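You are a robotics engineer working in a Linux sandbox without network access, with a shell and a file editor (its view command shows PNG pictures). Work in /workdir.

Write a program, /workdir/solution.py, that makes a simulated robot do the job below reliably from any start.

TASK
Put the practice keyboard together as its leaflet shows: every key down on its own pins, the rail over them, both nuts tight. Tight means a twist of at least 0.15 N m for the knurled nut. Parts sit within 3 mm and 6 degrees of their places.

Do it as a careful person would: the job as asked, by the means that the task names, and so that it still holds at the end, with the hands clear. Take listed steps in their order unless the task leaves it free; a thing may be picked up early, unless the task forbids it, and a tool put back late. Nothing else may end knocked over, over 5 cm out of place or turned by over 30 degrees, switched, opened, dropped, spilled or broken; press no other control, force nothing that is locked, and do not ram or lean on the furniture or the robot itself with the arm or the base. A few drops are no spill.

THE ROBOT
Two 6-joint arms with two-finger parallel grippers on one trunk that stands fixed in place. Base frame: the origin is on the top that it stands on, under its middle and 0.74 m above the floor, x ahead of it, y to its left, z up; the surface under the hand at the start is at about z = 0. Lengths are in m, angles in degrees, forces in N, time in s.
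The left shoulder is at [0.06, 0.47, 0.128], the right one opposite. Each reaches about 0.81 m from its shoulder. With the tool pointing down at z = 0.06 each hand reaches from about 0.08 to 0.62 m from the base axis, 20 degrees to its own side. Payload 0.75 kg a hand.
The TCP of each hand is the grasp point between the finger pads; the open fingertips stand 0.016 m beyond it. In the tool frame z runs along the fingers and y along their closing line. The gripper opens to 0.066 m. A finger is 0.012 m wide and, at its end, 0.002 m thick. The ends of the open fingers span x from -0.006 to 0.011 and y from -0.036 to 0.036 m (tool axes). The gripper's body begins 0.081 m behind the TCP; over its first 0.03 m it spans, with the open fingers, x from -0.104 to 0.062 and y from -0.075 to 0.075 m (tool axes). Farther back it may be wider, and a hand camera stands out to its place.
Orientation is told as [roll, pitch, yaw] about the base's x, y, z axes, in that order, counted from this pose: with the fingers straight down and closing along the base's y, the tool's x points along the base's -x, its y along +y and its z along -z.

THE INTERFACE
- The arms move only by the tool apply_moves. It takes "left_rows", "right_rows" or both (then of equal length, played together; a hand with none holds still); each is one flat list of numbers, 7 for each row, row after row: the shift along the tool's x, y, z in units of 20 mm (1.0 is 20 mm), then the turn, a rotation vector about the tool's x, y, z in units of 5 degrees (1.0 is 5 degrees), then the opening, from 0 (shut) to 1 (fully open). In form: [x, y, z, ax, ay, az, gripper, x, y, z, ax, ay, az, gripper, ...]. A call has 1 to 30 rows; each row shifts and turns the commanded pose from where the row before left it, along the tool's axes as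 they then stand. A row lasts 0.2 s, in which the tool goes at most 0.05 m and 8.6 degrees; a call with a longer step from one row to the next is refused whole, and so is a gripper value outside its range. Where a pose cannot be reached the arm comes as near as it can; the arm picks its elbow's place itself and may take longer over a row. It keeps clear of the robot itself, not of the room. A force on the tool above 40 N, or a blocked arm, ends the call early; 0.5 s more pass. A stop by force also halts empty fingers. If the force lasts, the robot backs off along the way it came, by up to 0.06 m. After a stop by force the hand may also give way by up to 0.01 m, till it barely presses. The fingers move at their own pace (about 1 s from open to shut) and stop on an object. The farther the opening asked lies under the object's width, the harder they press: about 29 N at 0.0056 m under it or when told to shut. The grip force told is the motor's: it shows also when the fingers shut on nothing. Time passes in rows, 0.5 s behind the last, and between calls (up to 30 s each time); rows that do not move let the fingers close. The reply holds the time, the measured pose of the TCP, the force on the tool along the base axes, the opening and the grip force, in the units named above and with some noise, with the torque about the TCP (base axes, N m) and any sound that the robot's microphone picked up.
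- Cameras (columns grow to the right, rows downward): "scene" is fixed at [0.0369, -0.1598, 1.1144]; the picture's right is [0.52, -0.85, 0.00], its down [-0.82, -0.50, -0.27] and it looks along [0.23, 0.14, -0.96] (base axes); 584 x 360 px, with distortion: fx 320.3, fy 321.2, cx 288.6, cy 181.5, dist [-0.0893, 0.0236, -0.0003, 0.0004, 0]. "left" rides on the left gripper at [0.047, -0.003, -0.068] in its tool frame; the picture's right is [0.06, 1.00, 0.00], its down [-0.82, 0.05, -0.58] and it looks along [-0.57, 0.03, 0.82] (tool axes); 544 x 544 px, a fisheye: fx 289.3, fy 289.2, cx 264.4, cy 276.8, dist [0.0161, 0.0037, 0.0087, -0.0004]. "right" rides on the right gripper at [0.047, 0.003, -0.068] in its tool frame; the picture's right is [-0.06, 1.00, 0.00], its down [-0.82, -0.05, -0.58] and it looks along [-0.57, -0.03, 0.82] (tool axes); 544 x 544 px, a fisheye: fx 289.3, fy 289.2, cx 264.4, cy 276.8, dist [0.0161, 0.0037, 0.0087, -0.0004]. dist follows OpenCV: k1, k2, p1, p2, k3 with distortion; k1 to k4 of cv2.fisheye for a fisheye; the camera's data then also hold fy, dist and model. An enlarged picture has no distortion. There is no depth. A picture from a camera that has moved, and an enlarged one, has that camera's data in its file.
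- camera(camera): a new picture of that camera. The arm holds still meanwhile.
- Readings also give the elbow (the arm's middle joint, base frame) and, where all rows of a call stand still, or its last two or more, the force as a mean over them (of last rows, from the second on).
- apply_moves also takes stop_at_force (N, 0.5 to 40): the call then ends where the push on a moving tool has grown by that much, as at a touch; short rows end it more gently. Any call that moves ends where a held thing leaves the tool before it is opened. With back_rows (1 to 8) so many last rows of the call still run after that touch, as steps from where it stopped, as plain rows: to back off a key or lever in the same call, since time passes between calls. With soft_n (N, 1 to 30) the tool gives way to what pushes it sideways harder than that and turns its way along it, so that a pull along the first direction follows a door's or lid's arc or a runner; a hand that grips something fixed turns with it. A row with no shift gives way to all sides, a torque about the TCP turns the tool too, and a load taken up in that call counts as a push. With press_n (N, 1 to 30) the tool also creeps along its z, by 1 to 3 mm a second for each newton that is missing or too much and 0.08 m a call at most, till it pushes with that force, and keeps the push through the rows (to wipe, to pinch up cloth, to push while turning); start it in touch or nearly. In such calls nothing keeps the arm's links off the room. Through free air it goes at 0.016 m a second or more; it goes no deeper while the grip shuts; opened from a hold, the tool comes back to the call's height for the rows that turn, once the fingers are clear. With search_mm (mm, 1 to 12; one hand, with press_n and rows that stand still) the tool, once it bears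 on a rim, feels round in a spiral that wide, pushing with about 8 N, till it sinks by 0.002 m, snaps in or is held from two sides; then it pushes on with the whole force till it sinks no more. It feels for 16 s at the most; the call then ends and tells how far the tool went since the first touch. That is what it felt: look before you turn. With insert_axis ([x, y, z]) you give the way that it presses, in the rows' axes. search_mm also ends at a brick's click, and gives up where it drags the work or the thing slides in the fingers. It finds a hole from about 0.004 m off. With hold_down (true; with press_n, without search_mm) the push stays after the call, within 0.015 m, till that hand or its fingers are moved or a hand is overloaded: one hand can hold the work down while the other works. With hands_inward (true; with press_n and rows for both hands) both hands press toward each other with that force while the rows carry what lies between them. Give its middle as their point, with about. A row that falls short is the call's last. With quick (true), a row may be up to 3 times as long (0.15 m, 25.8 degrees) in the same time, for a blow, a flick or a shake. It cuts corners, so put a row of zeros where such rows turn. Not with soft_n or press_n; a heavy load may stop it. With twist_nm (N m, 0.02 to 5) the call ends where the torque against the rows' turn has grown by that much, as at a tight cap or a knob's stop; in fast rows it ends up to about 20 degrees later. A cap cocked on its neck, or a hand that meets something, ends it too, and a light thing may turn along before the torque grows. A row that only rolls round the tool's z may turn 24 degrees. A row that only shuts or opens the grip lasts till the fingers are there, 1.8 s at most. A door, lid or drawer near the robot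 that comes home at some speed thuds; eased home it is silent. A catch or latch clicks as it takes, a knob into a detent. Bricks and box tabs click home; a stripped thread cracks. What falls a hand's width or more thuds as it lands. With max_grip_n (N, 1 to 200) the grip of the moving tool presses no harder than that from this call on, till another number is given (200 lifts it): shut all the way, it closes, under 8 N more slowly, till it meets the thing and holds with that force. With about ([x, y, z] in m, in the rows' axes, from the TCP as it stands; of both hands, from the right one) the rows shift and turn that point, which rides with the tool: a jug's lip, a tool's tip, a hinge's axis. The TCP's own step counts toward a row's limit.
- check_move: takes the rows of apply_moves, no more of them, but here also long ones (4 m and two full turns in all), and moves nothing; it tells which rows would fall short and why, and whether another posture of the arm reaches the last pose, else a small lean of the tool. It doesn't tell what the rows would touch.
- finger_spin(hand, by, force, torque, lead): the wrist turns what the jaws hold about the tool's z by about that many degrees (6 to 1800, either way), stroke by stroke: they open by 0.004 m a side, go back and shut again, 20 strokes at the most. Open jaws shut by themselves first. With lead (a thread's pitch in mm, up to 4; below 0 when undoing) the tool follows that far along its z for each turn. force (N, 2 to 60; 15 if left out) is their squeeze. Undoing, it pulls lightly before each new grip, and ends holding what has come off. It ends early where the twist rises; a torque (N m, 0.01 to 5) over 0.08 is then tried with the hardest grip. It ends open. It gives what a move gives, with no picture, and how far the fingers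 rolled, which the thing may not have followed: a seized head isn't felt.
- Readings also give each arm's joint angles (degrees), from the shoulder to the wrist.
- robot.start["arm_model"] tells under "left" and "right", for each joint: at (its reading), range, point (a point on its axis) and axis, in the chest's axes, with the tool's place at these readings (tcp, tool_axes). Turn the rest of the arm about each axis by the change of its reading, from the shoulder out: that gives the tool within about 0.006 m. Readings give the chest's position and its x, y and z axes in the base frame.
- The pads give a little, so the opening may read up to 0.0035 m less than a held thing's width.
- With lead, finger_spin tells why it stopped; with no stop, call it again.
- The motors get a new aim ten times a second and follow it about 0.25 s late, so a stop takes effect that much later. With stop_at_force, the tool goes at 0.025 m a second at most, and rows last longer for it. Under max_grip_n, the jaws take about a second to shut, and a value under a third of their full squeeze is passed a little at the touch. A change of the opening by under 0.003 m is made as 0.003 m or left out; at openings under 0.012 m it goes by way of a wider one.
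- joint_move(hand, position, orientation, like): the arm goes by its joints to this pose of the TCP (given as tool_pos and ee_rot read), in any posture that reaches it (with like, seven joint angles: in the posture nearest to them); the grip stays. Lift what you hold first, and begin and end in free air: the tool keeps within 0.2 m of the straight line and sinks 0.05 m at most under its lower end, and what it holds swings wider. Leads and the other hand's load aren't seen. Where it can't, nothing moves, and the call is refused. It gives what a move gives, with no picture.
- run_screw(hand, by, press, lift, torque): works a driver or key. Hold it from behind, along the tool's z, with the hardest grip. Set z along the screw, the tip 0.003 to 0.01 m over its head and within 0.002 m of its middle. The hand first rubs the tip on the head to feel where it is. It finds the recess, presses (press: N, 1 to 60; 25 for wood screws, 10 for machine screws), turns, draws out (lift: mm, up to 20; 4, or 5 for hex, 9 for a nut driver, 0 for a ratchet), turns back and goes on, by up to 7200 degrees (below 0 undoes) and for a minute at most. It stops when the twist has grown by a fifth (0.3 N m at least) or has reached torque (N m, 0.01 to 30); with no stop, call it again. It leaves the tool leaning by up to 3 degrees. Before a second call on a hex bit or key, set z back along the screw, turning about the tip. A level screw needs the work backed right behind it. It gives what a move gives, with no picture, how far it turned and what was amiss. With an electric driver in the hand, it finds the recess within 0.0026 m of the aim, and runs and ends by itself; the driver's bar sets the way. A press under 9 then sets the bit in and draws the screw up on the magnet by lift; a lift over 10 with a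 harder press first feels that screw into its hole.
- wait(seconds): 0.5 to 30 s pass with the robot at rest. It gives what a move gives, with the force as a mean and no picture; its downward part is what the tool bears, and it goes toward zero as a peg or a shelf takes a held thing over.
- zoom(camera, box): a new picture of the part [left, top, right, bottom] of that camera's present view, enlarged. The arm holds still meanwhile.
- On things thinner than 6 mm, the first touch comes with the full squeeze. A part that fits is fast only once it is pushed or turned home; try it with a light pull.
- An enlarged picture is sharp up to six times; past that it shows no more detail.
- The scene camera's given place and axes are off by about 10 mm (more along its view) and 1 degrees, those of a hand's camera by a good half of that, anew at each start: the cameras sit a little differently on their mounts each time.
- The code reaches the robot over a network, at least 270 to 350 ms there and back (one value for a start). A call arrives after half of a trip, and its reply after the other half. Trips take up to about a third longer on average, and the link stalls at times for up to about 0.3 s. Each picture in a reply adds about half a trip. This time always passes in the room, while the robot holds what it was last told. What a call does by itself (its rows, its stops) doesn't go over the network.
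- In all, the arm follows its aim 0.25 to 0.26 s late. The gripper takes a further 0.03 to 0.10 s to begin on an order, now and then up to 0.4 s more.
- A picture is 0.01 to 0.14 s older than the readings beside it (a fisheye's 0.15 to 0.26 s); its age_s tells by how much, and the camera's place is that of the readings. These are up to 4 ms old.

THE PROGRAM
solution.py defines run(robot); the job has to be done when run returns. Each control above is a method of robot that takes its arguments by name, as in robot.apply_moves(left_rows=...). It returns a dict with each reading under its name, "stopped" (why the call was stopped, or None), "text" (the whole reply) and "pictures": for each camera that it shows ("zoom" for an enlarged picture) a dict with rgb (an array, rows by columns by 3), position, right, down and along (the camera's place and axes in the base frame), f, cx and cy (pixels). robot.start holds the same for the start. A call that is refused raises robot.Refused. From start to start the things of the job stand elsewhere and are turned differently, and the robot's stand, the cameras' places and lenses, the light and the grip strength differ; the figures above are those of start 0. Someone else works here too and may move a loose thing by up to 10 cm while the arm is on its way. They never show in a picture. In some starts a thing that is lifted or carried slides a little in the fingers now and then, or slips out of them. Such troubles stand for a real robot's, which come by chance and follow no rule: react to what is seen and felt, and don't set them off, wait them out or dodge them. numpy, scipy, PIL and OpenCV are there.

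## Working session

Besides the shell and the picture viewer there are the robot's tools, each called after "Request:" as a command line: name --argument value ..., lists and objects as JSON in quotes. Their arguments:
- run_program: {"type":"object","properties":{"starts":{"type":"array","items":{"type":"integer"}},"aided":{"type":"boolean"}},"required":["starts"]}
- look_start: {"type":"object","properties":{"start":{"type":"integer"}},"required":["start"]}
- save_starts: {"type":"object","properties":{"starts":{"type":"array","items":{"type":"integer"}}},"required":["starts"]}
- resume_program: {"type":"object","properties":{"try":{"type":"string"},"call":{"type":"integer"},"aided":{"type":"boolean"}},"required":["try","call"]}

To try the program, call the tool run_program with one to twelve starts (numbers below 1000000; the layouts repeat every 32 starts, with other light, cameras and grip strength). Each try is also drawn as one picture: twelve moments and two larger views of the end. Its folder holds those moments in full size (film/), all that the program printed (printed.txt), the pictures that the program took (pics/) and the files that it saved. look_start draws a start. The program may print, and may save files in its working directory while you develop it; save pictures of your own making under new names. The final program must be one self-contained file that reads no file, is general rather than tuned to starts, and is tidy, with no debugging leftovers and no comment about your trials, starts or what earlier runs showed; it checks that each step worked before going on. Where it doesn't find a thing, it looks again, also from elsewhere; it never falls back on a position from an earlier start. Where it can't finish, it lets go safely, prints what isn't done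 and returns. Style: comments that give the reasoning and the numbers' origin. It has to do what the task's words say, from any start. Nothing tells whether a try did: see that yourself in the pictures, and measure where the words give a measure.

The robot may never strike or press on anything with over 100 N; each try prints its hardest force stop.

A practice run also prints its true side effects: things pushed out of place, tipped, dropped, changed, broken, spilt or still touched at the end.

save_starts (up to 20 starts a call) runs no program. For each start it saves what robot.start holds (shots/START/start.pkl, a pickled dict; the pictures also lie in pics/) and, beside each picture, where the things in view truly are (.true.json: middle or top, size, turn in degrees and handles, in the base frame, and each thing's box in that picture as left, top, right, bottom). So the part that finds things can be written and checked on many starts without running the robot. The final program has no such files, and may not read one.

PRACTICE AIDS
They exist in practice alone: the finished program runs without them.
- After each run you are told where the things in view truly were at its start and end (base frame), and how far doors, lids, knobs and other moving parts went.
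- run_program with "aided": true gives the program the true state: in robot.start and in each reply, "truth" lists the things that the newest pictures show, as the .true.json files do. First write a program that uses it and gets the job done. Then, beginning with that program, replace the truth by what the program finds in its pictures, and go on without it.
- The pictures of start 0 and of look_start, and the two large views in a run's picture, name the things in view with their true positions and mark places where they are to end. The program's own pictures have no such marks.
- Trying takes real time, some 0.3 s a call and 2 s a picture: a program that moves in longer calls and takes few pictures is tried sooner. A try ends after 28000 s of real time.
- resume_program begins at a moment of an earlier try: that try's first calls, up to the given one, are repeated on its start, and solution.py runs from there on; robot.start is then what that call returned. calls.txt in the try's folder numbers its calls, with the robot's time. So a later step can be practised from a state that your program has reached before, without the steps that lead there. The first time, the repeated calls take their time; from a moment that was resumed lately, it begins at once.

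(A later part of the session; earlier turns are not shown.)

```bash
cd /workdir; cat src/1_geometry.py src/2_vision.py
```

```text
"""Puts the practice keyboard together: 13 keys, the rail, two nuts.

Lengths are in mm and angles in degrees throughout; a pose is a 4x4 matrix.
"""
from contextlib import suppress
from functools import lru_cache
from itertools import product

import cv2
import numpy as np
from scipy.optimize import least_squares
from scipy.spatial import ConvexHull
from scipy.spatial.transform import Rotation

RAD = np.pi / 180


# ---------------------------------------------------------------- poses

def shift(x=0., y=0., z=0.):
    T = np.eye(4)
    T[:3, 3] = x, y, z
    return T


def turn(axis, deg):
    i, j = {'x': (1, 2), 'y': (2, 0), 'z': (0, 1)}[axis]
    T = np.eye(4)
    T[i, i] = T[j, j] = np.cos(deg * RAD)
    T[j, i] = np.sin(deg * RAD)
    T[i, j] = -T[j, i]
    return T


def inv(T):
    U = np.eye(4)
    U[:3, :3] = T[:3, :3].T
    U[:3, 3] = -T[:3, :3].T @ T[:3, 3]
    return U


def nudge(v):
    """The pose with shift v[:3] and rotation vector v[3:]."""
    T = shift(*v[:3])
    T[:3, :3] = cv2.Rodrigues(np.asarray(v[3:], float) * RAD)[0]
    return T


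def gap(A, B):
    """Shift and rotation vector that lead from pose A to pose B, in A's axes."""
    T = inv(A) @ B
    return np.r_[T[:3, 3], Rotation.from_matrix(T[:3, :3]).as_rotvec() / RAD]


def moved(T, points):
    return np.asarray(points, float) @ T[:3, :3].T + T[:3, 3]


def unit(vectors):
    return vectors / np.linalg.norm(vectors, axis=-1, keepdims=True)


def yaw_of(T):
    return np.arctan2(T[1, 0], T[0, 0]) / RAD


def roll_of(T):
    """Which way up a part lies: 0 is upright, 90 and 270 are its sides."""
    return round(np.arctan2(-T[2, 0], T[2, 2]) / RAD / 90) % 4 * 90


def flat(x, y, yaw, z=0.):
    return shift(x, y, z) @ turn('z', yaw)


def levelled(T):
    return flat(*T[:2, 3], yaw_of(T))


def tool_pose(place, yaw=0., pitch=0., roll=0.):
    """Tool pose as the robot tells it: all angles zero is fingers straight down."""
    return flat(*place[:2], yaw, place[2]) @ turn('y', pitch) @ turn('x', roll) @ turn('y', 180)


# ---------------------------------------------------------------- kinematics
# Link sizes and joint ranges are those of robot.start["arm_model"]. The joints are
# waist, shoulder, elbow, forearm roll, wrist pitch and wrist roll.

SIGN = {'left': 1, 'right': -1}
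SHOULDER = {side: np.array([60, 470 * s, 128.1]) for side, s in SIGN.items()}
ELBOW_AHEAD, UPPER_ARM, FOREARM, HAND = 59.55, 300., 300., 199.7


def forward(side, q):
    return (shift(*SHOULDER[side]) @ turn('z', q[0]) @ turn('y', q[1]) @ shift(ELBOW_AHEAD, 0, UPPER_ARM)
            @ turn('y', q[2] - 90) @ shift(FOREARM) @ turn('x', q[3]) @ turn('y', q[4]) @ shift(HAND)
            @ turn('x', q[5]) @ turn('y', 90))


def inverse(side, T):
    """Joint angles with elbow up and wrist bent down. Beyond its length the arm comes out straight."""
    wrist = T[:3, 3] - HAND * T[:3, 2] - SHOULDER[side]
    upper = np.hypot(ELBOW_AHEAD, UPPER_ARM)
    far = np.clip(np.linalg.norm(wrist), 10, upper + FOREARM - 1e-6)
    lean = np.arctan2(ELBOW_AHEAD, UPPER_ARM) / RAD
    waist = np.arctan2(wrist[1], wrist[0]) / RAD
    shoulder = (np.arctan2(np.hypot(*wrist[:2]), wrist[2])
                - np.arccos((upper**2 + far**2 - FOREARM**2) / (2 * upper * far))) / RAD - lean
    elbow = 180 - np.arccos((upper**2 + FOREARM**2 - far**2) / (2 * upper * FOREARM)) / RAD + lean
    M = inv(turn('z', waist) @ turn('y', shoulder + elbow - 90)) @ T @ turn('y', -90)
    return np.array([waist, shoulder, elbow, np.arctan2(M[1, 0], -M[2, 0]) / RAD,
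                     np.arccos(np.clip(M[0, 0], -1, 1)) / RAD, np.arctan2(M[0, 1], M[0, 2]) / RAD])


# ---------------------------------------------------------------- models of the parts
# Sizes are measured on the kit. Colours are its usual RGB; only their ratios are used.

COLOUR = dict(table=(205, 135, 78), plate=(175, 110, 70), felt=(85, 135, 80), cloth=(170, 58, 62),
              wood=(245, 220, 150), ivory=(255, 255, 245), ebony=(58, 50, 47), lead=(150, 140, 135),
              steel=(215, 210, 205), chrome=(215, 210, 205), hole=(60, 35, 20), slate=(75, 75, 77),
              black=(25, 25, 25), unknown=(np.nan,) * 3,
              red=(245, 85, 75), orange=(255, 165, 75), yellow=(255, 235, 90), green=(115, 205, 85),
              teal=(70, 200, 180), blue=(85, 135, 220), purple=(185, 100, 200), pink=(255, 190, 210))
SHADE = 0.65        # light comes from above, so sides are this much darker
NOTES = ['red', 'orange', 'yellow', 'green', 'teal', 'blue', 'purple', 'pink']
KEYS = NOTES + ['sharp']


def box(colour, x, y, z):
    return colour, (x, y, z), False


def disc(colour, x, y, radius, z):
    return colour, ((x - radius, x + radius), (y - radius, y + radius), z), True


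def about(middle, width):
    return middle - width / 2, middle + width / 2


class Shape:
    """Boxes and upright discs, with points and directions sampled along their edges."""

    def __init__(self, parts, step=2.5):
        self.parts = parts
        self.colour = np.array([COLOUR[part[0]] for part in parts], float)
        # Chrome sides mirror the table.
        self.shaded = np.where([[part[0] == 'chrome'] for part in parts], COLOUR['table'], SHADE * self.colour)
        self.box = np.array([part[1] for part in parts], float)
        self.round = np.array([part[2] for part in parts])
        self.bounds = np.array([self.box[..., 0].min(0), self.box[..., 1].max(0)])
        self.middle, self.size = self.bounds.mean(0), self.bounds[1] - self.bounds[0]
        points, tangents = [], []
        for span, is_round in zip(self.box, self.round):
            size = span[:, 1] - span[:, 0]
            levels = span[2][int(size[2] < 2):]     # a thin layer has one outline only
            if is_round:
                a = np.linspace(0, 2 * np.pi, int(5 * size[0] / step) + 4, endpoint=False)
                rim = span[:2].mean(1) + size[0] / 2 * np.c_[np.cos(a), np.sin(a)]
                points += [np.c_[rim, z + 0 * a] for z in levels]
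                tangents += [np.c_[-np.sin(a), np.cos(a), 0 * a]] * len(levels)
                continue
            for axis in np.flatnonzero(size >= 3):
                along = np.linspace(*span[axis], max(2, int(size[axis] / step)) + 2)[1:-1]
                lines = [span[0], span[1], levels]
                lines[axis] = along
                points.append(np.stack(np.meshgrid(*lines), -1).reshape(-1, 3))
                tangents.append(np.tile(np.eye(3)[axis], (len(points[-1]), 1)))
        self.points, self.tangents = np.vstack(points), np.vstack(tangents)

    def distance(self, points):
        """How far each point is from the shape."""
        beyond = np.maximum(self.box[..., 0] - points[..., None, :], points[..., None, :] - self.box[..., 1])
        return np.linalg.norm(np.maximum(beyond, 0), axis=-1).min(-1)

    def lie(self, roll):
        """Its pose at rest on the table when rolled about its length: on the facet of its hull under its middle."""
        corners = [(x, y, z) for xs, ys, zs in self.box for x in xs for y in ys for z in zs]
        facets = ConvexHull(moved(turn('y', roll), corners)).equations
        facets = facets[facets[:, 2] < -0.5]
        *normal, offset = facets[np.argmin(facets @ turn('y', roll) @ np.r_[self.middle, 1] / facets[:, 2])]
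        return shift(z=-offset) @ nudge(np.r_[0, 0, 0, np.cross(normal, [0, 0, -1]) / RAD]) @ turn('y', roll)

    def cast(self, T, eye, rays):
        """Depth and colour where rays first meet the shape at pose T."""
        origin, rays = moved(inv(T), eye), rays @ T[:3, :3]
        with np.errstate(all='ignore'):
            t = (self.box - origin[:, None]).astype(np.float32) / rays[:, None, :, None].astype(np.float32)
            near, far = np.minimum(t[..., 0], t[..., 1]), np.maximum(t[..., 0], t[..., 1])
            enter, leave = near.max(2), far.min(2)
            spans = self.box[self.round]
            centre, radius = spans[:, :2].mean(2) - origin[:2], (spans[:, 0, 1] - spans[:, 0, 0]) / 2
            square = (rays[:, :2]**2).sum(1)[:, None]
            middle = rays[:, :2] @ centre.T / square
            half = np.sqrt(middle**2 - ((centre**2).sum(1) - radius**2) / square)
            enter[:, self.round] = np.maximum(enter[:, self.round], middle - half)
            leave[:, self.round] = np.minimum(leave[:, self.round], middle + half)
            enter = np.where((enter < leave) & (enter > 0), enter, np.inf)
            first = enter.argmin(1)
            depth, near = (a[np.arange(len(rays)), first] for a in (enter, near))
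            outward = (origin + depth[:, None] * rays - self.box[first].mean(2)) * [1, 1, 0]
            normal = np.where(depth[:, None] > near.max(1, keepdims=True), unit(outward),
                              -np.sign(rays) * np.eye(3)[near.argmax(1)])
        return depth, np.where(normal @ T[2, :3, None] > 0.5, self.colour[first], self.shaded[first])


def cast(scene, eye, rays):
    """Depth and colour where rays first meet a list of (shape, pose)."""
    depth, colour = np.full(len(rays), np.inf), np.full((len(rays), 3), np.nan)
    for shape, T in scene:
        with np.errstate(all='ignore'):     # only rays that meet the shape's bounding box are worth casting
            t = (shape.bounds - moved(inv(T), eye))[:, None] / (rays @ T[:3, :3])
        near = np.flatnonzero(np.maximum(np.minimum(*t).max(1), 0) < np.minimum(np.maximum(*t).min(1), depth))
        if len(near):
            d, c = shape.cast(T, eye, rays[near])
            nearer = d < depth[near]
            depth[near[nearer]], colour[near[nearer]] = d[nearer], c[nearer]
    return depth, colour


class Group:
    """A list of (shape, pose) that is matched and fitted as one shape."""

    def __init__(self, members):
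        self.members = members
        self.points = np.vstack([moved(T, shape.points[::2]) for shape, T in members])
        self.tangents = np.vstack([shape.tangents[::2] @ T[:3, :3].T for shape, T in members])
        self.bounds = np.array([self.points.min(0) - 1, self.points.max(0) + 1])

    def cast(self, T, eye, rays):
        return cast([(shape, T @ U) for shape, U in self.members], eye, rays)


# The bed's frame: origin under its middle, x to the player's right, y from the front to the back.
PLATE, STUD_X, STUD_Y, POST_TOP, STUD_TOP = 12., 108., 31.3, 49., 75.
PIN_Y, PIN_TOP, KEY_SEAT = 9.3, 46.3, 24.
HEAD_X = dict(zip(NOTES, -82.25 + 23.5 * np.arange(8)))
PIN_X = dict(zip(NOTES, (-86.95, -58.75, -30.55, -16.79, 10.07, 36.93, 63.79, 82.25)))
SHARP_X = (-72.85, -44.65, -3.36, 23.5, 50.36)
TAIL_WIDTH = dict(zip(NOTES, (13, 13, 13, 12.3, 12.3, 12.3, 12.3, 22.4)))

TABLE = Shape([box('table', (-2000, 2000), (-2000, 2000), (-20, 0))], step=1000)
BED = Shape([box('plate', (-120, 120), (-119, 119), (0, PLATE)),
             box('ivory', (-94, 94), (-117, -104), (PLATE, PLATE + 0.1)),
             box('felt', (-95, 95), (-95, -32.8), (PLATE, PLATE + 1)),
             box('cloth', (-95, 95), about(PIN_Y, 7.8), (PLATE, 23)),
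             box('felt', (-95, 95), (84.5, 107), (PLATE, 22.6))]
            + [box('plate', about(x, 20.5), about(STUD_Y, 25), (PLATE, POST_TOP)) for x in (-STUD_X, STUD_X)]
            + [disc('steel', x, STUD_Y, 3, (POST_TOP, STUD_TOP)) for x in (-STUD_X, STUD_X)]
            + [box(note, about(HEAD_X[note], 20), (-115.8, -105.1), (PLATE, PLATE + 0.2)) for note in NOTES])
# The three rows of pins, made wide enough not to get between the corners of a finger unnoticed.
PIN_ROWS = Shape([box('steel', (-90, 90), about(y, 14), (PLATE, top)) for y, top in ((-80.7, 29), (-40.7, 29), (PIN_Y, PIN_TOP))])


def white_key(note, dot):
    """A key's frame lies like the bed's, with its origin at the lower end of the balance hole."""
    x = HEAD_X[note] - PIN_X[note]
    head, tail = about(x, 22.4 + GLARE), about(0, TAIL_WIDTH[note] + GLARE)
    return Shape([box('wood', tail, (-62.5, 99.6), (0, WOOD)), box('wood', head, (-111.9, -62.5), (0, WOOD)),
                  box('ivory', tail, (-62.5, -8.3), (WOOD, IVORY)), box('ivory', head, (-111.9, -62.5), (WOOD, IVORY)),
                  disc(dot, x, DOT_Y, 7.9, (IVORY, IVORY + 0.1)), disc('lead', 0, 84.7, 4.3, (WOOD, WOOD + 0.1)), HOLE])


GLARE = 0.3     # pale things look this much wider than they are, and dark ones narrower
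WOOD, IVORY, EBONY, DOT_Y = 15.5, 16.9, 27.4, -94.9
HOLE = box('hole', (-2.2, 2.2), (-3.5, 2.2), (WOOD, WOOD + 0.1))
ANY_WHITE = white_key('orange', 'ivory')     # the D's head is in the middle of where the others' are
SHAPES = {note: white_key(note, note) for note in NOTES}
SHAPES['sharp'] = Shape([box('wood', about(0, 11.5 + GLARE), (-60, 99.6), (0, WOOD)),
                         box('ebony', about(0, 9.6), (-60.6, -9.3), (WOOD, EBONY)),
                         disc('lead', 0, 84.7, 3.8, (WOOD, WOOD + 0.1)), HOLE])
SHAPES['rail'] = Shape([box('slate', about(0, 22 - GLARE), about(0, 240 - GLARE), (0, 12))]
                       + [disc('black', 0, y, 3.85, (12, 12.1)) for y in (-STUD_X, STUD_X)])
SHAPES['nut'] = Shape([disc('chrome', 0, 0, 8, (0, 4)), disc('chrome', 0, 0, 12.5, (4, 14)),
                       disc('hole', 0, 0, 3, (-0.1, 14.1))], step=1.5)


def fingers(opening):
    """The fingers in the tool's frame, as steps that widen, and draw apart, toward the gripper's body."""
    steps = [((-6, 7), (0, 4), (6, 16)), ((-8, 10), (0, 9), (-6, 6)), ((-10, 13), (1, 14), (-18, -6)),
             ((-12, 17), (2.5, 20), (-32, -18)), ((-14, 20), (4, 24), (-46, -32)), ((-16, 16), (6, 60), (-80, -46)),
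             ((16, 28), (11, 60), (-80, -46))]
    return Shape([box('unknown', x, sorted(s * (opening / 2 + np.array(y))), z) for x, y, z in steps for s in (-1, 1)]
                 + [box('unknown', (-104, 30), (-75, 75), (-111, -75))], step=20)


# ---------------------------------------------------------------- pictures

class View:
    """A fisheye or enlarged picture with the camera's pose, and the fingers that stand in its way."""

    def __init__(self, picture, arm, q):
        self.rgb = np.asarray(picture['rgb'], np.float32)
        self.size = np.array(self.rgb.shape[1::-1])
        self.focal = np.array([picture['f'], picture.get('fy', picture['f'])])
        self.centre = np.array([picture['cx'], picture['cy']])
        self.fisheye = picture['dist'] if picture.get('model') == 'fisheye' else None
        self.arm, self.q, self.fingers = arm, q, fingers(arm.width)
        self.renewed()

    def renewed(self):
        """The view with its place reckoned from the arm's errors as they are known now."""
        self.pose, self.tool = self.arm.true_camera(self.q, self.arm.errors), self.arm.true_tool(self.q, self.arm.errors)
        return self

    def bend(self, angle):
        return angle * np.polyval(np.r_[self.fisheye[::-1], 1], angle**2)

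    def project(self, points):
        X = moved(inv(self.pose), points)
        if self.fisheye is None:
            return self.centre + self.focal * X[..., :2] / np.maximum(X[..., 2:], 1e-3)
        r = np.linalg.norm(X[..., :2], axis=-1, keepdims=True) + 1e-9
        return self.centre + self.focal * X[..., :2] / r * self.bend(np.minimum(np.arctan2(r, X[..., 2:]), 1.6))

    def rays(self, pixels):
        m = (pixels - self.centre) / self.focal
        r = np.linalg.norm(m, axis=1, keepdims=True) + 1e-9
        angles = np.linspace(0, 1.6, 400)
        angle = np.arctan(r) if self.fisheye is None else np.interp(r, self.bend(angles), angles)
        return np.c_[m / r * np.sin(angle), np.cos(angle)] @ self.pose[:3, :3].T

    def inside(self, pixels, margin=4):
        ok = ((pixels >= margin) & (pixels <= self.size - 1 - margin)).all(-1)
        # The fisheye's corners are black beyond a circle of 300 pixels.
        return ok if self.fisheye is None else ok & (np.linalg.norm(pixels - self.centre, axis=-1) < 300 - margin)

    def at(self, pixels):
        pixels = pixels.astype(np.float32)
        return cv2.remap(self.rgb, pixels[..., 0], pixels[..., 1], cv2.INTER_LINEAR, borderMode=cv2.BORDER_REPLICATE)

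    def expect(self, scene, pixels):
        """Depth and colour that a list of (shape, pose) would give at these pixels."""
        return cast(scene + [(self.fingers, self.tool)], self.pose[:3, 3], self.rays(pixels))


def contrast(a, b):
    """Relative colour step from b to a. Brightness counts for a third only, as shadows change it."""
    step = 2 * (a - b) / (a + b + 20)
    return step - 0.65 * step.mean(-1, keepdims=True)


def find_edges(view, shape, T, others, reach):
    """For each visible edge point, the four best colour steps within reach across the edge."""
    points = moved(T, shape.points)
    pixels = view.project(points)
    distance = np.linalg.norm(points - view.pose[:3, 3], axis=1)
    scene = [(shape, T)] + others + [(TABLE, np.eye(4))]
    index = np.flatnonzero(view.inside(pixels))
    index = index[view.expect(scene, pixels[index])[0] > distance[index] - 0.8]
    points, pixels, scale = points[index], pixels[index], view.focal[0] / distance[index]
    tangent = view.project(points + shape.tangents[index] @ T[:3, :3].T) - pixels
    length = np.linalg.norm(tangent, axis=1)
    tangent /= length[:, None] + 1e-9
    normal = tangent[:, ::-1] * [1, -1]
    wanted = contrast(view.expect(scene, pixels + 1.5 * normal)[1], view.expect(scene, pixels - 1.5 * normal)[1])
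    strength = np.linalg.norm(wanted, axis=1)
    usable = (strength > 0.15) & (length > 0.3 * scale)
    if usable.sum() < 8:
        return None
    index, pixels, tangent, normal, wanted, strength, scale = (
        a[usable] for a in (index, pixels, tangent, normal, wanted, strength, scale))

    span = int(np.clip(reach * np.median(scale), 3, 60))
    across = np.arange(-span - 3, span + 3.01, 0.5)
    line = pixels[:, None] + across[:, None] * normal[:, None]
    profile = sum(view.at(line + k * tangent[:, None]) for k in (-1.5, -0.5, 0.5, 1.5)) / 4
    seen = contrast(profile[:, 11:-1], profile[:, 1:-11])
    alike = (seen * wanted[:, None]).sum(2) / strength[:, None]
    cosine = alike / (np.linalg.norm(seen, axis=2) + 0.02)
    score = np.clip(1.5 * alike / strength[:, None], 0, 1) * np.clip((cosine - 0.5) / 0.35, 0, 1)
    # The edge lies where the slope peaks; a parabola through three samples places it between them.
    slope = np.linalg.norm(profile[:, 7:-3] - profile[:, 3:-7], axis=2)
    a, b, c = slope[:, :-2], slope[:, 1:-1], slope[:, 2:]
    score *= (b >= a) & (b > c) & view.inside(line[:, 6:-6], 2)
    offset = across[6:-6] + 0.25 * np.clip((a - c) / np.minimum(a - 2 * b + c, -1e-6), -1, 1)
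    best = np.argsort(-score * np.exp(-0.3 * (offset / span)**2), axis=1)[:, :4]
    return (shape.points[index], pixels, normal, scale,
            np.take_along_axis(offset, best, 1), np.take_along_axis(score, best, 1))


def fit(views, shape, guess, spread, others=(), reaches=(8, 3, 1.2)):
    """Lays a shape's edges on those in some pictures, starting from a guess.

    spread holds the guess's standard deviations: across, along and up, then the turns about these.
    Returns the pose, the share of the edge points that were found, the pose's information matrix, and the points' number.
    """
    spread = np.array(spread, float)[[2, 1, 0, 5, 4, 3] if roll_of(guess) % 180 else slice(6)]
    T, prior = guess, np.diag(1 / spread**2)
    for reach in reaches:
        edges = [(view, found) for view in views if (found := find_edges(view, shape, T, list(others), reach))]
        if not edges:
            return guess, 0., prior, 0
        pixels, normal, scale, offset, score = (np.concatenate(a) for a in zip(*(found[1:] for _, found in edges)))

        def across(U):
            seen = np.concatenate([view.project(moved(U, found[0])) for view, found in edges])
            return ((seen - pixels) * normal).sum(1)

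        for blur in np.geomspace(reach / 2, reach / 5, 6):
            now = across(T)
            J = np.stack([(across(T @ nudge(d)) - now) / 0.02 for d in 0.02 * np.eye(6)], 1)
            sigma = np.hypot(blur * scale, 0.6)
            miss = offset - now[:, None]
            vote = score * np.exp(-0.5 * (miss / sigma[:, None])**2)
            support = vote.sum(1)
            # Neighbouring points share their errors, so six of them count as one.
            weight = support / (support + 0.15) / sigma**2 / 6
            information = prior + J.T @ (J * weight[:, None])
            pull = J.T @ (weight * (vote * miss).sum(1) / (support + 1e-9)) - prior @ gap(guess, T)
            T = T @ nudge(np.linalg.solve(information, pull))
    return T, np.mean(support > 0.3), information, len(support)
```

```bash
cd /workdir; cat src/3_arm.py src/4_map.py src/5_cal.py
```

```text
# ---------------------------------------------------------------- one arm

# The cameras' places on the grippers as the robot gives them.
MOUNT = {'left': nudge([47, -2.74, -68.1, -28.09, -26.46, 83.63]),
         'right': nudge([47, 2.74, -68.1, -26.88, -28.54, 90.21])}
WIDE = 66.
TIP = 16.       # the fingertips stand this far beyond the TCP
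SIDEWAYS = np.array([True, False, False, True, False, True])    # joints that rest while the tool goes straight down
STICK = np.array([0.08, 0.1, 0.1, 0.2, 0.1, 0.25])              # a joint doesn't follow smaller changes
CLOSE = np.array([0.07, 0.3, 0.45, 0.15, 0.4, 0.22])            # sideways, each of these is worth half a millimetre
EASE = (0.5, 0.2, 0.05, 0.)
LAG_LIMITS = [-0.8, -2.5, -1.2, -1.2, -1.4, -1.], [0.8, 1.2, 2., 1.2, 1., 1.]


class Trouble(Exception):
    """A step didn't work, so things have to be looked at anew."""


class Arm:
    """Moves one arm and takes its pictures, with the errors of its joints and camera taken out."""

    def __init__(self, robot, side):
        self.robot, self.side = robot, side
        self.errors = np.zeros(15)      # six joint offsets, the camera's mount, the arm's base
        self.opening = WIDE
        # How far each joint trails its command when it moves down (first row) or up.
        self.lag = np.array([[-0.1, -1.0, -0.1, -0.2, -0.4, -0.25], [0.1, 0.2, 0.5, 0.2, 0.1, 0.25]])
        self.note(robot.start)
        self.command, self.adrift = self.q, False
        # The place given with a picture differs from the readings by a fixed shift.
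        self.picture_shift = (1000 * np.array(robot.start['pictures'][side]['position'])
                              - (forward(side, self.q) @ MOUNT[side])[:3, 3])

    def note(self, reply):
        self.reply = reply
        roll, pitch, yaw = reply[self.side + '_ee_rot']
        self.q = inverse(self.side, tool_pose(1000 * np.array(reply[self.side + '_tool_pos']), yaw, pitch, roll))
        self.width = 1000 * reply[self.side + '_opening']

    def true_tool(self, q, errors):
        return shift(*errors[12:]) @ forward(self.side, q + errors[:6])

    def true_camera(self, q, errors):
        return self.true_tool(q, errors) @ MOUNT[self.side] @ nudge(errors[6:12])

    @property
    def tool(self):
        return self.true_tool(self.q, self.errors)

    def joints_for(self, T):
        return inverse(self.side, shift(*-self.errors[12:]) @ T) - self.errors[:6]

    def rows(self, start, end):
        """(row, joint angles after it) for the way between two commands, halved until each step is allowed."""
        step = gap(forward(self.side, start), forward(self.side, end)).round(7)
        # A row may go 50 mm and 8.6 degrees, or roll by 24, and is given in units of 20 mm and 5 degrees.
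        most = 22 if abs(step[:5]).max() < 1e-6 else 8
        if np.linalg.norm(step[:3]) < 45 and np.linalg.norm(step[3:]) < most:
            return [([*(step[:3] / 20).tolist(), *(step[3:] / 5).tolist(), self.opening / WIDE], end)]
        return self.rows(start, (start + end) / 2) + self.rows((start + end) / 2, end)

    def play(self, commands, **options):
        """Runs through a list of commanded joint angles."""
        steps = [step for start, end in zip([self.command, *commands], commands) for step in self.rows(start, end)]
        for first in range(0, len(steps), 30):
            rows, ends = zip(*steps[first:first + 30])
            self.note(self.robot.apply_moves(**{self.side + '_rows': sum(rows, [])}, **options))
            self.command = ends[-1]
            # Soft joints trail by 20 mm and 4 degrees at most. Beyond that, the arm has been kept from going there.
            off = gap(forward(self.side, self.command), forward(self.side, self.q))
            if self.reply['stopped'] or np.linalg.norm(off[:3]) > 35 or np.linalg.norm(off[3:]) > 8:
                self.command, self.adrift = self.q, True
                raise Trouble(self.reply['stopped'] or 'the arm did not follow')

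    def follow(self, path, free=True, **options):
        """Goes through a list of joint angles, each joint's command leading by its lag."""
        commands, rest, lead = [], self.q, self.command - self.q
        way, run = np.zeros(6), np.zeros(6)
        for q in path:
            step = q - rest
            moving = (abs(step) > STICK) | (step * way > 0)
            run = np.where(moving, step + run * (step * way > 0), run)
            way, rest = np.sign(run), np.where(moving, q, rest)
            lead = np.where(moving, self.lag[(way > 0).astype(int), np.arange(6)], lead)
            commands.append(rest + lead)
        self.play(commands, **options)
        # What a joint is still short of after a real move, it gets as more lead the next time it goes that way.
        real = (abs(run) > 0.4) & free
        self.lag[(way > 0).astype(int)[real], real] += 0.4 * np.clip(rest - self.q, -1, 1)[real]
        self.lag = np.clip(self.lag, *LAG_LIMITS)

    def trace(self, poses, **options):
        """Moves as from the first pose through the others, but from where it stands, so that idle joints rest."""
        goals = np.array([self.joints_for(T) for T in poses])
        self.follow(self.q + goals - goals[0], False, **options)

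    def line(self, q, T, pace=30.):
        """Joint angles along a straight way from q to T. The tool turns as the joints do, so within their range."""
        start, goal = self.true_tool(q, self.errors), self.joints_for(T)
        count = int(max(np.linalg.norm(T[:3, 3] - start[:3, 3]) / pace, abs(goal - q).max() / 5)) + 1
        path = []
        for share in np.arange(1, count + 1) / count:
            U = self.true_tool(q + share * (goal - q), self.errors)
            U[:3, 3] = start[:3, 3] + share * (T[:3, 3] - start[:3, 3])
            between = self.joints_for(U)
            path.append(between if between[2] > 25 else q + share * (goal - q))
        return path

    def go(self, T, pace=30., first=(), free=True):
        """A straight move, after the joint angles in first. It ends gently, so the joints stop where they should."""
        path = [self.q, *first]
        *path, goal = path + self.line(path[-1], T, pace)
        self.follow(path[1:] + [goal + s * (path[-1] - goal) for s in EASE], free)

    def settle(self, T, slack=1.):
        """Comes down to T afresh until all joints are close to it; small corrections would only stick and slip."""
        goal = self.joints_for(T)
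        back = self.joints_for(shift(z=8) @ T) - goal + SIDEWAYS * 0.7
        for attempt in range(10):
            off = abs(self.q - goal) > slack * CLOSE
            # The longer it takes, the more it will do that the joints' errors just cancel at the fingertips.
            miss = moved(self.tool, [0, 0, TIP]) - moved(T, [0, 0, TIP])
            if not off.any() or np.hypot(*miss[:2]) < 0.2 * slack * attempt and abs(miss[2]) < 2.5:
                break
            self.follow([np.where(off | ~SIDEWAYS, goal + s * back, self.q) for s in (1, 1, *EASE)])

    def anchor(self):
        """Makes the commanded pose known again after the robot has changed it by itself."""
        T = forward(self.side, self.q)
        angles = Rotation.from_matrix((T @ turn('y', 180))[:3, :3]).as_euler('xyz', degrees=True)
        self.command, self.adrift = self.q, False
        self.note(self.robot.joint_move(hand=self.side, position=(T[:3, 3] / 1000).tolist(),
                                        orientation=angles.tolist(), like=list(self.reply[self.side + '_joint angles'])))

    def grip(self, opening):
        self.opening = opening
        self.play([self.command])

    def lift(self, height, pace=15.):
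        self.go(shift(z=height) @ self.tool, pace)
        if self.adrift:
            self.anchor()

    def view(self, picture):
        """The joints creep after a move, so their angles are taken from the picture's own place."""
        given = shift(*(1000 * np.array(picture['position']) - self.picture_shift))
        given[:3, :3] = Rotation.from_matrix(np.c_[picture['right'], picture['down'], picture['along']]).as_matrix()
        return View(picture, self, inverse(self.side, given @ inv(MOUNT[self.side])))

    def look(self):
        return self.view(self.robot.camera(camera=self.side)['pictures'][self.side])


# ---------------------------------------------------------------- finding things from above

CELL = 2.
GRID = np.stack(np.meshgrid(np.arange(-100, 760, CELL), np.arange(-800, 800, CELL), indexing='ij'), -1)


def table_colour(view):
    """The brown that fills most of a picture. Colours are taken relative to it, which cancels the light."""
    r, g, b = (pixels := view.rgb[::4, ::4].reshape(-1, 3)).T
    brown = pixels[(g > 0.52 * r) & (g < 0.82 * r) & (b < 0.8 * g) & (r > 70)]
    return np.percentile(brown, 60, axis=0) if len(brown) > 200 else np.array(COLOUR['table'], float)


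def from_above(view, height):
    """The picture laid on a level plane, and how steeply it sees each cell (0: not at all)."""
    points = np.dstack([GRID, np.full(GRID.shape[:2], height)])
    pixels = view.project(points)
    coarse = np.stack(np.meshgrid(*[np.arange(2., n, 4) for n in view.size]), -1)
    hidden = np.isfinite(view.expect([], coarse.reshape(-1, 2))[0]).reshape(coarse.shape[:2])
    hidden = cv2.dilate(hidden.astype(np.uint8), np.ones((5, 5)))
    hidden = cv2.remap(hidden, *(pixels / 4).astype(np.float32).transpose(2, 0, 1), cv2.INTER_NEAREST)
    rays = view.pose[:3, 3] - points
    steep = rays[..., 2] / np.linalg.norm(rays, axis=2)
    return view.at(pixels) / table_colour(view), steep * (view.inside(pixels) & (hidden == 0) & (steep > 0.4))


def mosaic(views, height):
    """Each cell from the view that sees it most steeply; unseen cells pass for bare table."""
    image, best = np.ones(GRID.shape[:2] + (3,), np.float32), np.zeros(GRID.shape[:2])
    for view in views:
        colours, steep = from_above(view, height)
        better = steep > best
        image[better], best[better] = colours[better], steep[better]
    return image


def tint(relative):
    """Two colour ratios, which shadows leave alone, and a little of the brightness. Bare table gives zeros."""
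    red, green, blue = np.moveaxis(np.log(relative + 0.02), -1, 0)
    # Limited to ivory's values, or a few cells of bright colour would outweigh a whole key.
    return np.dstack([2 * (green - red), blue - red, 0.4 * green]).clip(-1, 1).astype(np.float32)


def template(shape):
    """A shape's tint from above with a rim of table, and where the first cell is in the shape's frame."""
    low, high = shape.bounds[:, :2]
    rim = 10
    x, y = (np.arange(a - rim, b + rim + 1, CELL) for a, b in zip(low, high))
    eye = np.array([0.01, 0.01, 5000])
    rays = np.stack(np.meshgrid(x, y, 0, indexing='ij'), -1).reshape(-1, 3) - eye
    depth, colour = shape.cast(np.eye(4), eye, rays / eye[2])
    colour = np.where(np.isfinite(depth)[:, None], colour / COLOUR['table'], 1)
    return cv2.blur(tint(colour.reshape(len(x), len(y), 3)), (2, 2)), np.array([x[0], y[0]]) - CELL / 2


def matches(image, shape, count=1, step=4):
    """Where an upright shape best matches a mosaic: (correlation, pose), the best first."""
    pattern, corner = template(shape)
    seen = np.argwhere((image != 1).any(2))
    outline = cv2.convexHull(seen.astype(np.int32))[:, 0] * CELL + GRID[0, 0]
    # A little noise keeps the faint grain of the table from matching anything.
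    image = tint(image) + np.random.default_rng(0).normal(0, 0.06, image.shape).astype(np.float32)
    found = []
    for yaw in range(0, 360, step):
        R = turn('z', yaw)[:2, :2]
        low, high = (outline @ R).min(0) - 30, (outline @ R).max(0) + 30
        size = np.maximum((high - low) / CELL, pattern.shape[:2]).astype(int)
        warp = np.c_[R[::-1, ::-1], ((R @ low - GRID[0, 0]) / CELL)[::-1]]
        turned = cv2.warpAffine(image, warp, tuple(size[::-1]), flags=cv2.INTER_LINEAR | cv2.WARP_INVERSE_MAP,
                                borderMode=cv2.BORDER_REPLICATE)
        score = cv2.matchTemplate(turned, pattern, cv2.TM_CCOEFF_NORMED)
        peaks = np.argwhere((score == cv2.dilate(score, np.ones((9, 9)))) & (score > 0.35))
        found += [(score[tuple(cell)], flat(*R @ (low + CELL * cell - corner), yaw)) for cell in peaks]
    best = []
    for score, T in sorted(found, key=lambda match: -match[0]):
        if len(best) < count and all(shape.distance(moved(inv(U) @ T, shape.middle)) > 6 for _, U in best):
            best.append((score, T))
    return best


def end_for_end(shape, T):
    middle = moved(T, shape.middle)
    return shift(*middle) @ turn('z', 180) @ shift(*-middle) @ T


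def erase(image, scene):
    """Paints known things out of a mosaic, so that they can't be taken for others."""
    for shape, T in scene:
        (x0, y0, z0), (x1, y1, z1) = shape.bounds + [[-4], [4]]
        corners = moved(T, [(x, y, z) for x in (x0, x1) for y in (y0, y1) for z in (z0, z1)])
        cells = np.rint((corners[:, :2] - GRID[0, 0]) / CELL).astype(np.int32)
        cv2.fillConvexPoly(image, cv2.convexHull(cells[:, ::-1].copy()), (1.001,) * 3)


def best_views(views, shape, T, count):
    """The views that show the most of a shape, and from the closest."""
    def worth(view):
        points = moved(T, shape.points[::10])
        pixels = view.project(points)
        seen = view.inside(pixels) & np.isinf(view.expect([], pixels)[0])
        return np.sum(seen / np.linalg.norm(points - view.pose[:3, 3], axis=1)**2)

    return sorted(views, key=worth, reverse=True)[:count]


def dot_likeness(views, note, T):
    """Cosine between a note's colour and that of a key's dot, both as steps from the white beside it.

    A dot that doesn't show tells nothing, and gets a middling value.
    """
    angles = np.arange(16) * np.pi / 8
    ring, x = np.c_[np.cos(angles), np.sin(angles), 0 * angles], HEAD_X[note] - PIN_X[note]
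    # The letter takes up the dot's inner 5 mm.
    rings = moved(T, [6.3 * ring + (x, DOT_Y, IVORY), 5 * ring + (x, DOT_Y + 20, IVORY)])
    for view in sorted(views, key=lambda view: np.linalg.norm(view.pose[:3, 3] - rings[0, 0])):
        pixels = view.project(rings)
        if (unit(view.pose[:3, 3] - rings[0, 0]) @ T[:3, 2] > 0.45 and view.inside(pixels).all()
                and np.isinf(view.expect([], pixels.reshape(-1, 2))[0]).all()):
            seen = contrast(*np.median(view.at(pixels), 1))
            return seen @ unit(contrast(np.array(COLOUR[note]), np.array(COLOUR['ivory']))) / (np.linalg.norm(seen) + 0.02)
    return 0.7


# ---------------------------------------------------------------- finding things that lie anyhow

def unexplained(view, scene, shape):
    """For every second pixel: how much better a shape's colours suit it than the known scene's (-1 to 1), and depth."""
    pixels = np.stack(np.meshgrid(*[np.arange(0., n, 2) for n in view.size]), -1)
    depth, colour = view.expect(scene + [(TABLE, np.eye(4))], pixels.reshape(-1, 2))
    seen = tint(view.at(pixels) / table_colour(view))
    known = tint(np.nan_to_num(colour / COLOUR['table'], nan=1).reshape(seen.shape))
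    # The known scene may be off by two pixels.
    misfit = np.min([np.linalg.norm(seen - np.roll(known, off, (0, 1)), axis=2) for off in product((-1, 0, 1), repeat=2)], 0)
    palette = shape.colour[np.ptp(shape.box[:, :2], axis=2).max(1) > 20]
    palette = tint(np.r_[palette, SHADE * palette][None] / COLOUR['table'])
    gain = np.clip((misfit - np.linalg.norm(seen[:, :, None] - palette, axis=3).min(2)) / 0.3, -1, 1)
    gain = cv2.GaussianBlur(gain, (0, 0), 1.5)
    # A patch far larger than the shape (a leaflet, the room) tells nothing. A stick fills a third of this window.
    crowd = cv2.blur(np.maximum(gain, 0), (41, 41)) * (1.4 if shape.size[1] > 50 else 3.5)
    return np.minimum(gain, np.maximum(gain - crowd, 0)), depth.reshape(gain.shape)


def axes(views, scene, shape, allowed, count):
    """Frames whose y lies along a stretch as long as the shape that all views show as unexplained."""
    maps, random = [unexplained(view, scene, shape) for view in views], np.random.default_rng(0)

    def evidence(points):
        total, seen = 0, 0
        for view, (gain, depth) in zip(views, maps):
            pixels = view.project(points)
            cells = tuple(np.moveaxis(np.clip(pixels / 2, 0, view.size // 2 - 1).round().astype(int), -1, 0)[::-1])
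            shows = view.inside(pixels) & (np.linalg.norm(points - view.pose[:3, 3], axis=-1) < np.minimum(depth[cells] - 4, 450))
            total, seen = total + shows * gain[cells], seen + shows
        return total / np.maximum(seen, 3)

    seeds = np.zeros((0, 3))
    for view, (gain, _) in zip(views, maps):
        rays = view.rays(2. * random.permutation(np.argwhere(gain > 0.2)).repeat(4, 0)[:30000, ::-1])
        points = view.pose[:3, 3] + rays * (random.uniform(4, 85, (len(rays), 1)) - view.pose[2, 3]) / rays[:, 2:]
        points = points[evidence(points) > 0.2]
        seeds = np.r_[seeds, points[allowed(points)]]
    length, found = shape.size[1] - 10, []
    while len(found) < count and len(seeds):
        # Lines through pairs of seeds are bred for a few rounds: the best 40 get 25 jittered offspring each.
        middle, other = random.choice(seeds, (2, 5000))
        way = other - middle + random.normal(0, 1, middle.shape)
        middle = middle + way / 2 * (length > 50)
        for spread in (6, 4, 3, 2, 1, 0):
            way = unit(way)
            line = middle[:, None] + np.linspace(-0.5, 0.5, 21)[:, None] * length * way[:, None]
            score = evidence(line)
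            for T in found:
                score[(abs(moved(inv(T), line)) < (14, length / 2 + 10, 14)).all(-1)] = 0
            score = score.mean(1) - (line[..., 2].min(1) < 4) - (abs(way[:, 2]) > 0.4)
            middle, way = (a[np.argsort(-score)[:40]].repeat(25, 0) for a in (middle, way))
            middle += spread * (random.normal(0, 0.6, way.shape) + way * random.normal(0, length / 60, (len(way), 1)))
            way += random.normal(0, spread / length, way.shape)
        (x, y, z), middle = way[0], middle[0]
        if length < 50:
            middle = np.mean([middle, *seeds[np.linalg.norm(seeds - middle, axis=1) < 18]], 0)
        found.append(shift(*middle) @ turn('z', np.arctan2(-x, y) / RAD) @ turn('x', np.arcsin(z) / RAD))
        seeds = seeds[(abs(moved(inv(found[-1]), seeds)) > (18, length / 2 + 10, 18)).any(1)]
    return found

# ---------------------------------------------------------------- calibration

# Standard deviations of Arm.errors, after the sizes that the robot's description gives for them.
ERROR_SPREAD = np.array([2, 0.5, 0.5, 3, 3, 3, 6, 6, 6, 0.7, 0.7, 0.7, 1, 1, 1])


def calibrate(sightings, bed):
    """Sets the arms' errors so that all sightings agree on one level bed, and returns its pose.

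    A sighting is a view, the bed's pose in that camera's frame, and that pose's information matrix.
    """
    arms = list(dict.fromkeys(view.arm for view, _, _ in sightings))
    floor = np.diag(np.square([0.3, 0.3, 0.3, 0.15, 0.15, 0.15]))    # what the joint model leaves over
    weights = [np.linalg.cholesky(np.linalg.inv(np.linalg.inv(H) + floor)).T for _, _, H in sightings]

    def misfit(x):
        errors = dict(zip(arms, x[3:].reshape(-1, 15)))
        rows = [W @ gap(view.arm.true_camera(view.q, errors[view.arm]) @ seen, flat(*x[:3]))
                for (view, seen, _), W in zip(sightings, weights)]
        # A sighting that is far off counts less and less, as it is likely a wrong fit.
        rows = [row / (1 + row @ row / 25)**0.25 for row in rows]
        return np.concatenate(rows + [e / ERROR_SPREAD for e in errors.values()])

    x = least_squares(misfit, np.concatenate([bed[:2, 3], [yaw_of(bed)]] + [arm.errors for arm in arms])).x
    for arm, errors in zip(arms, x[3:].reshape(-1, 15)):
        arm.errors = errors
    return flat(*x[:3])
```

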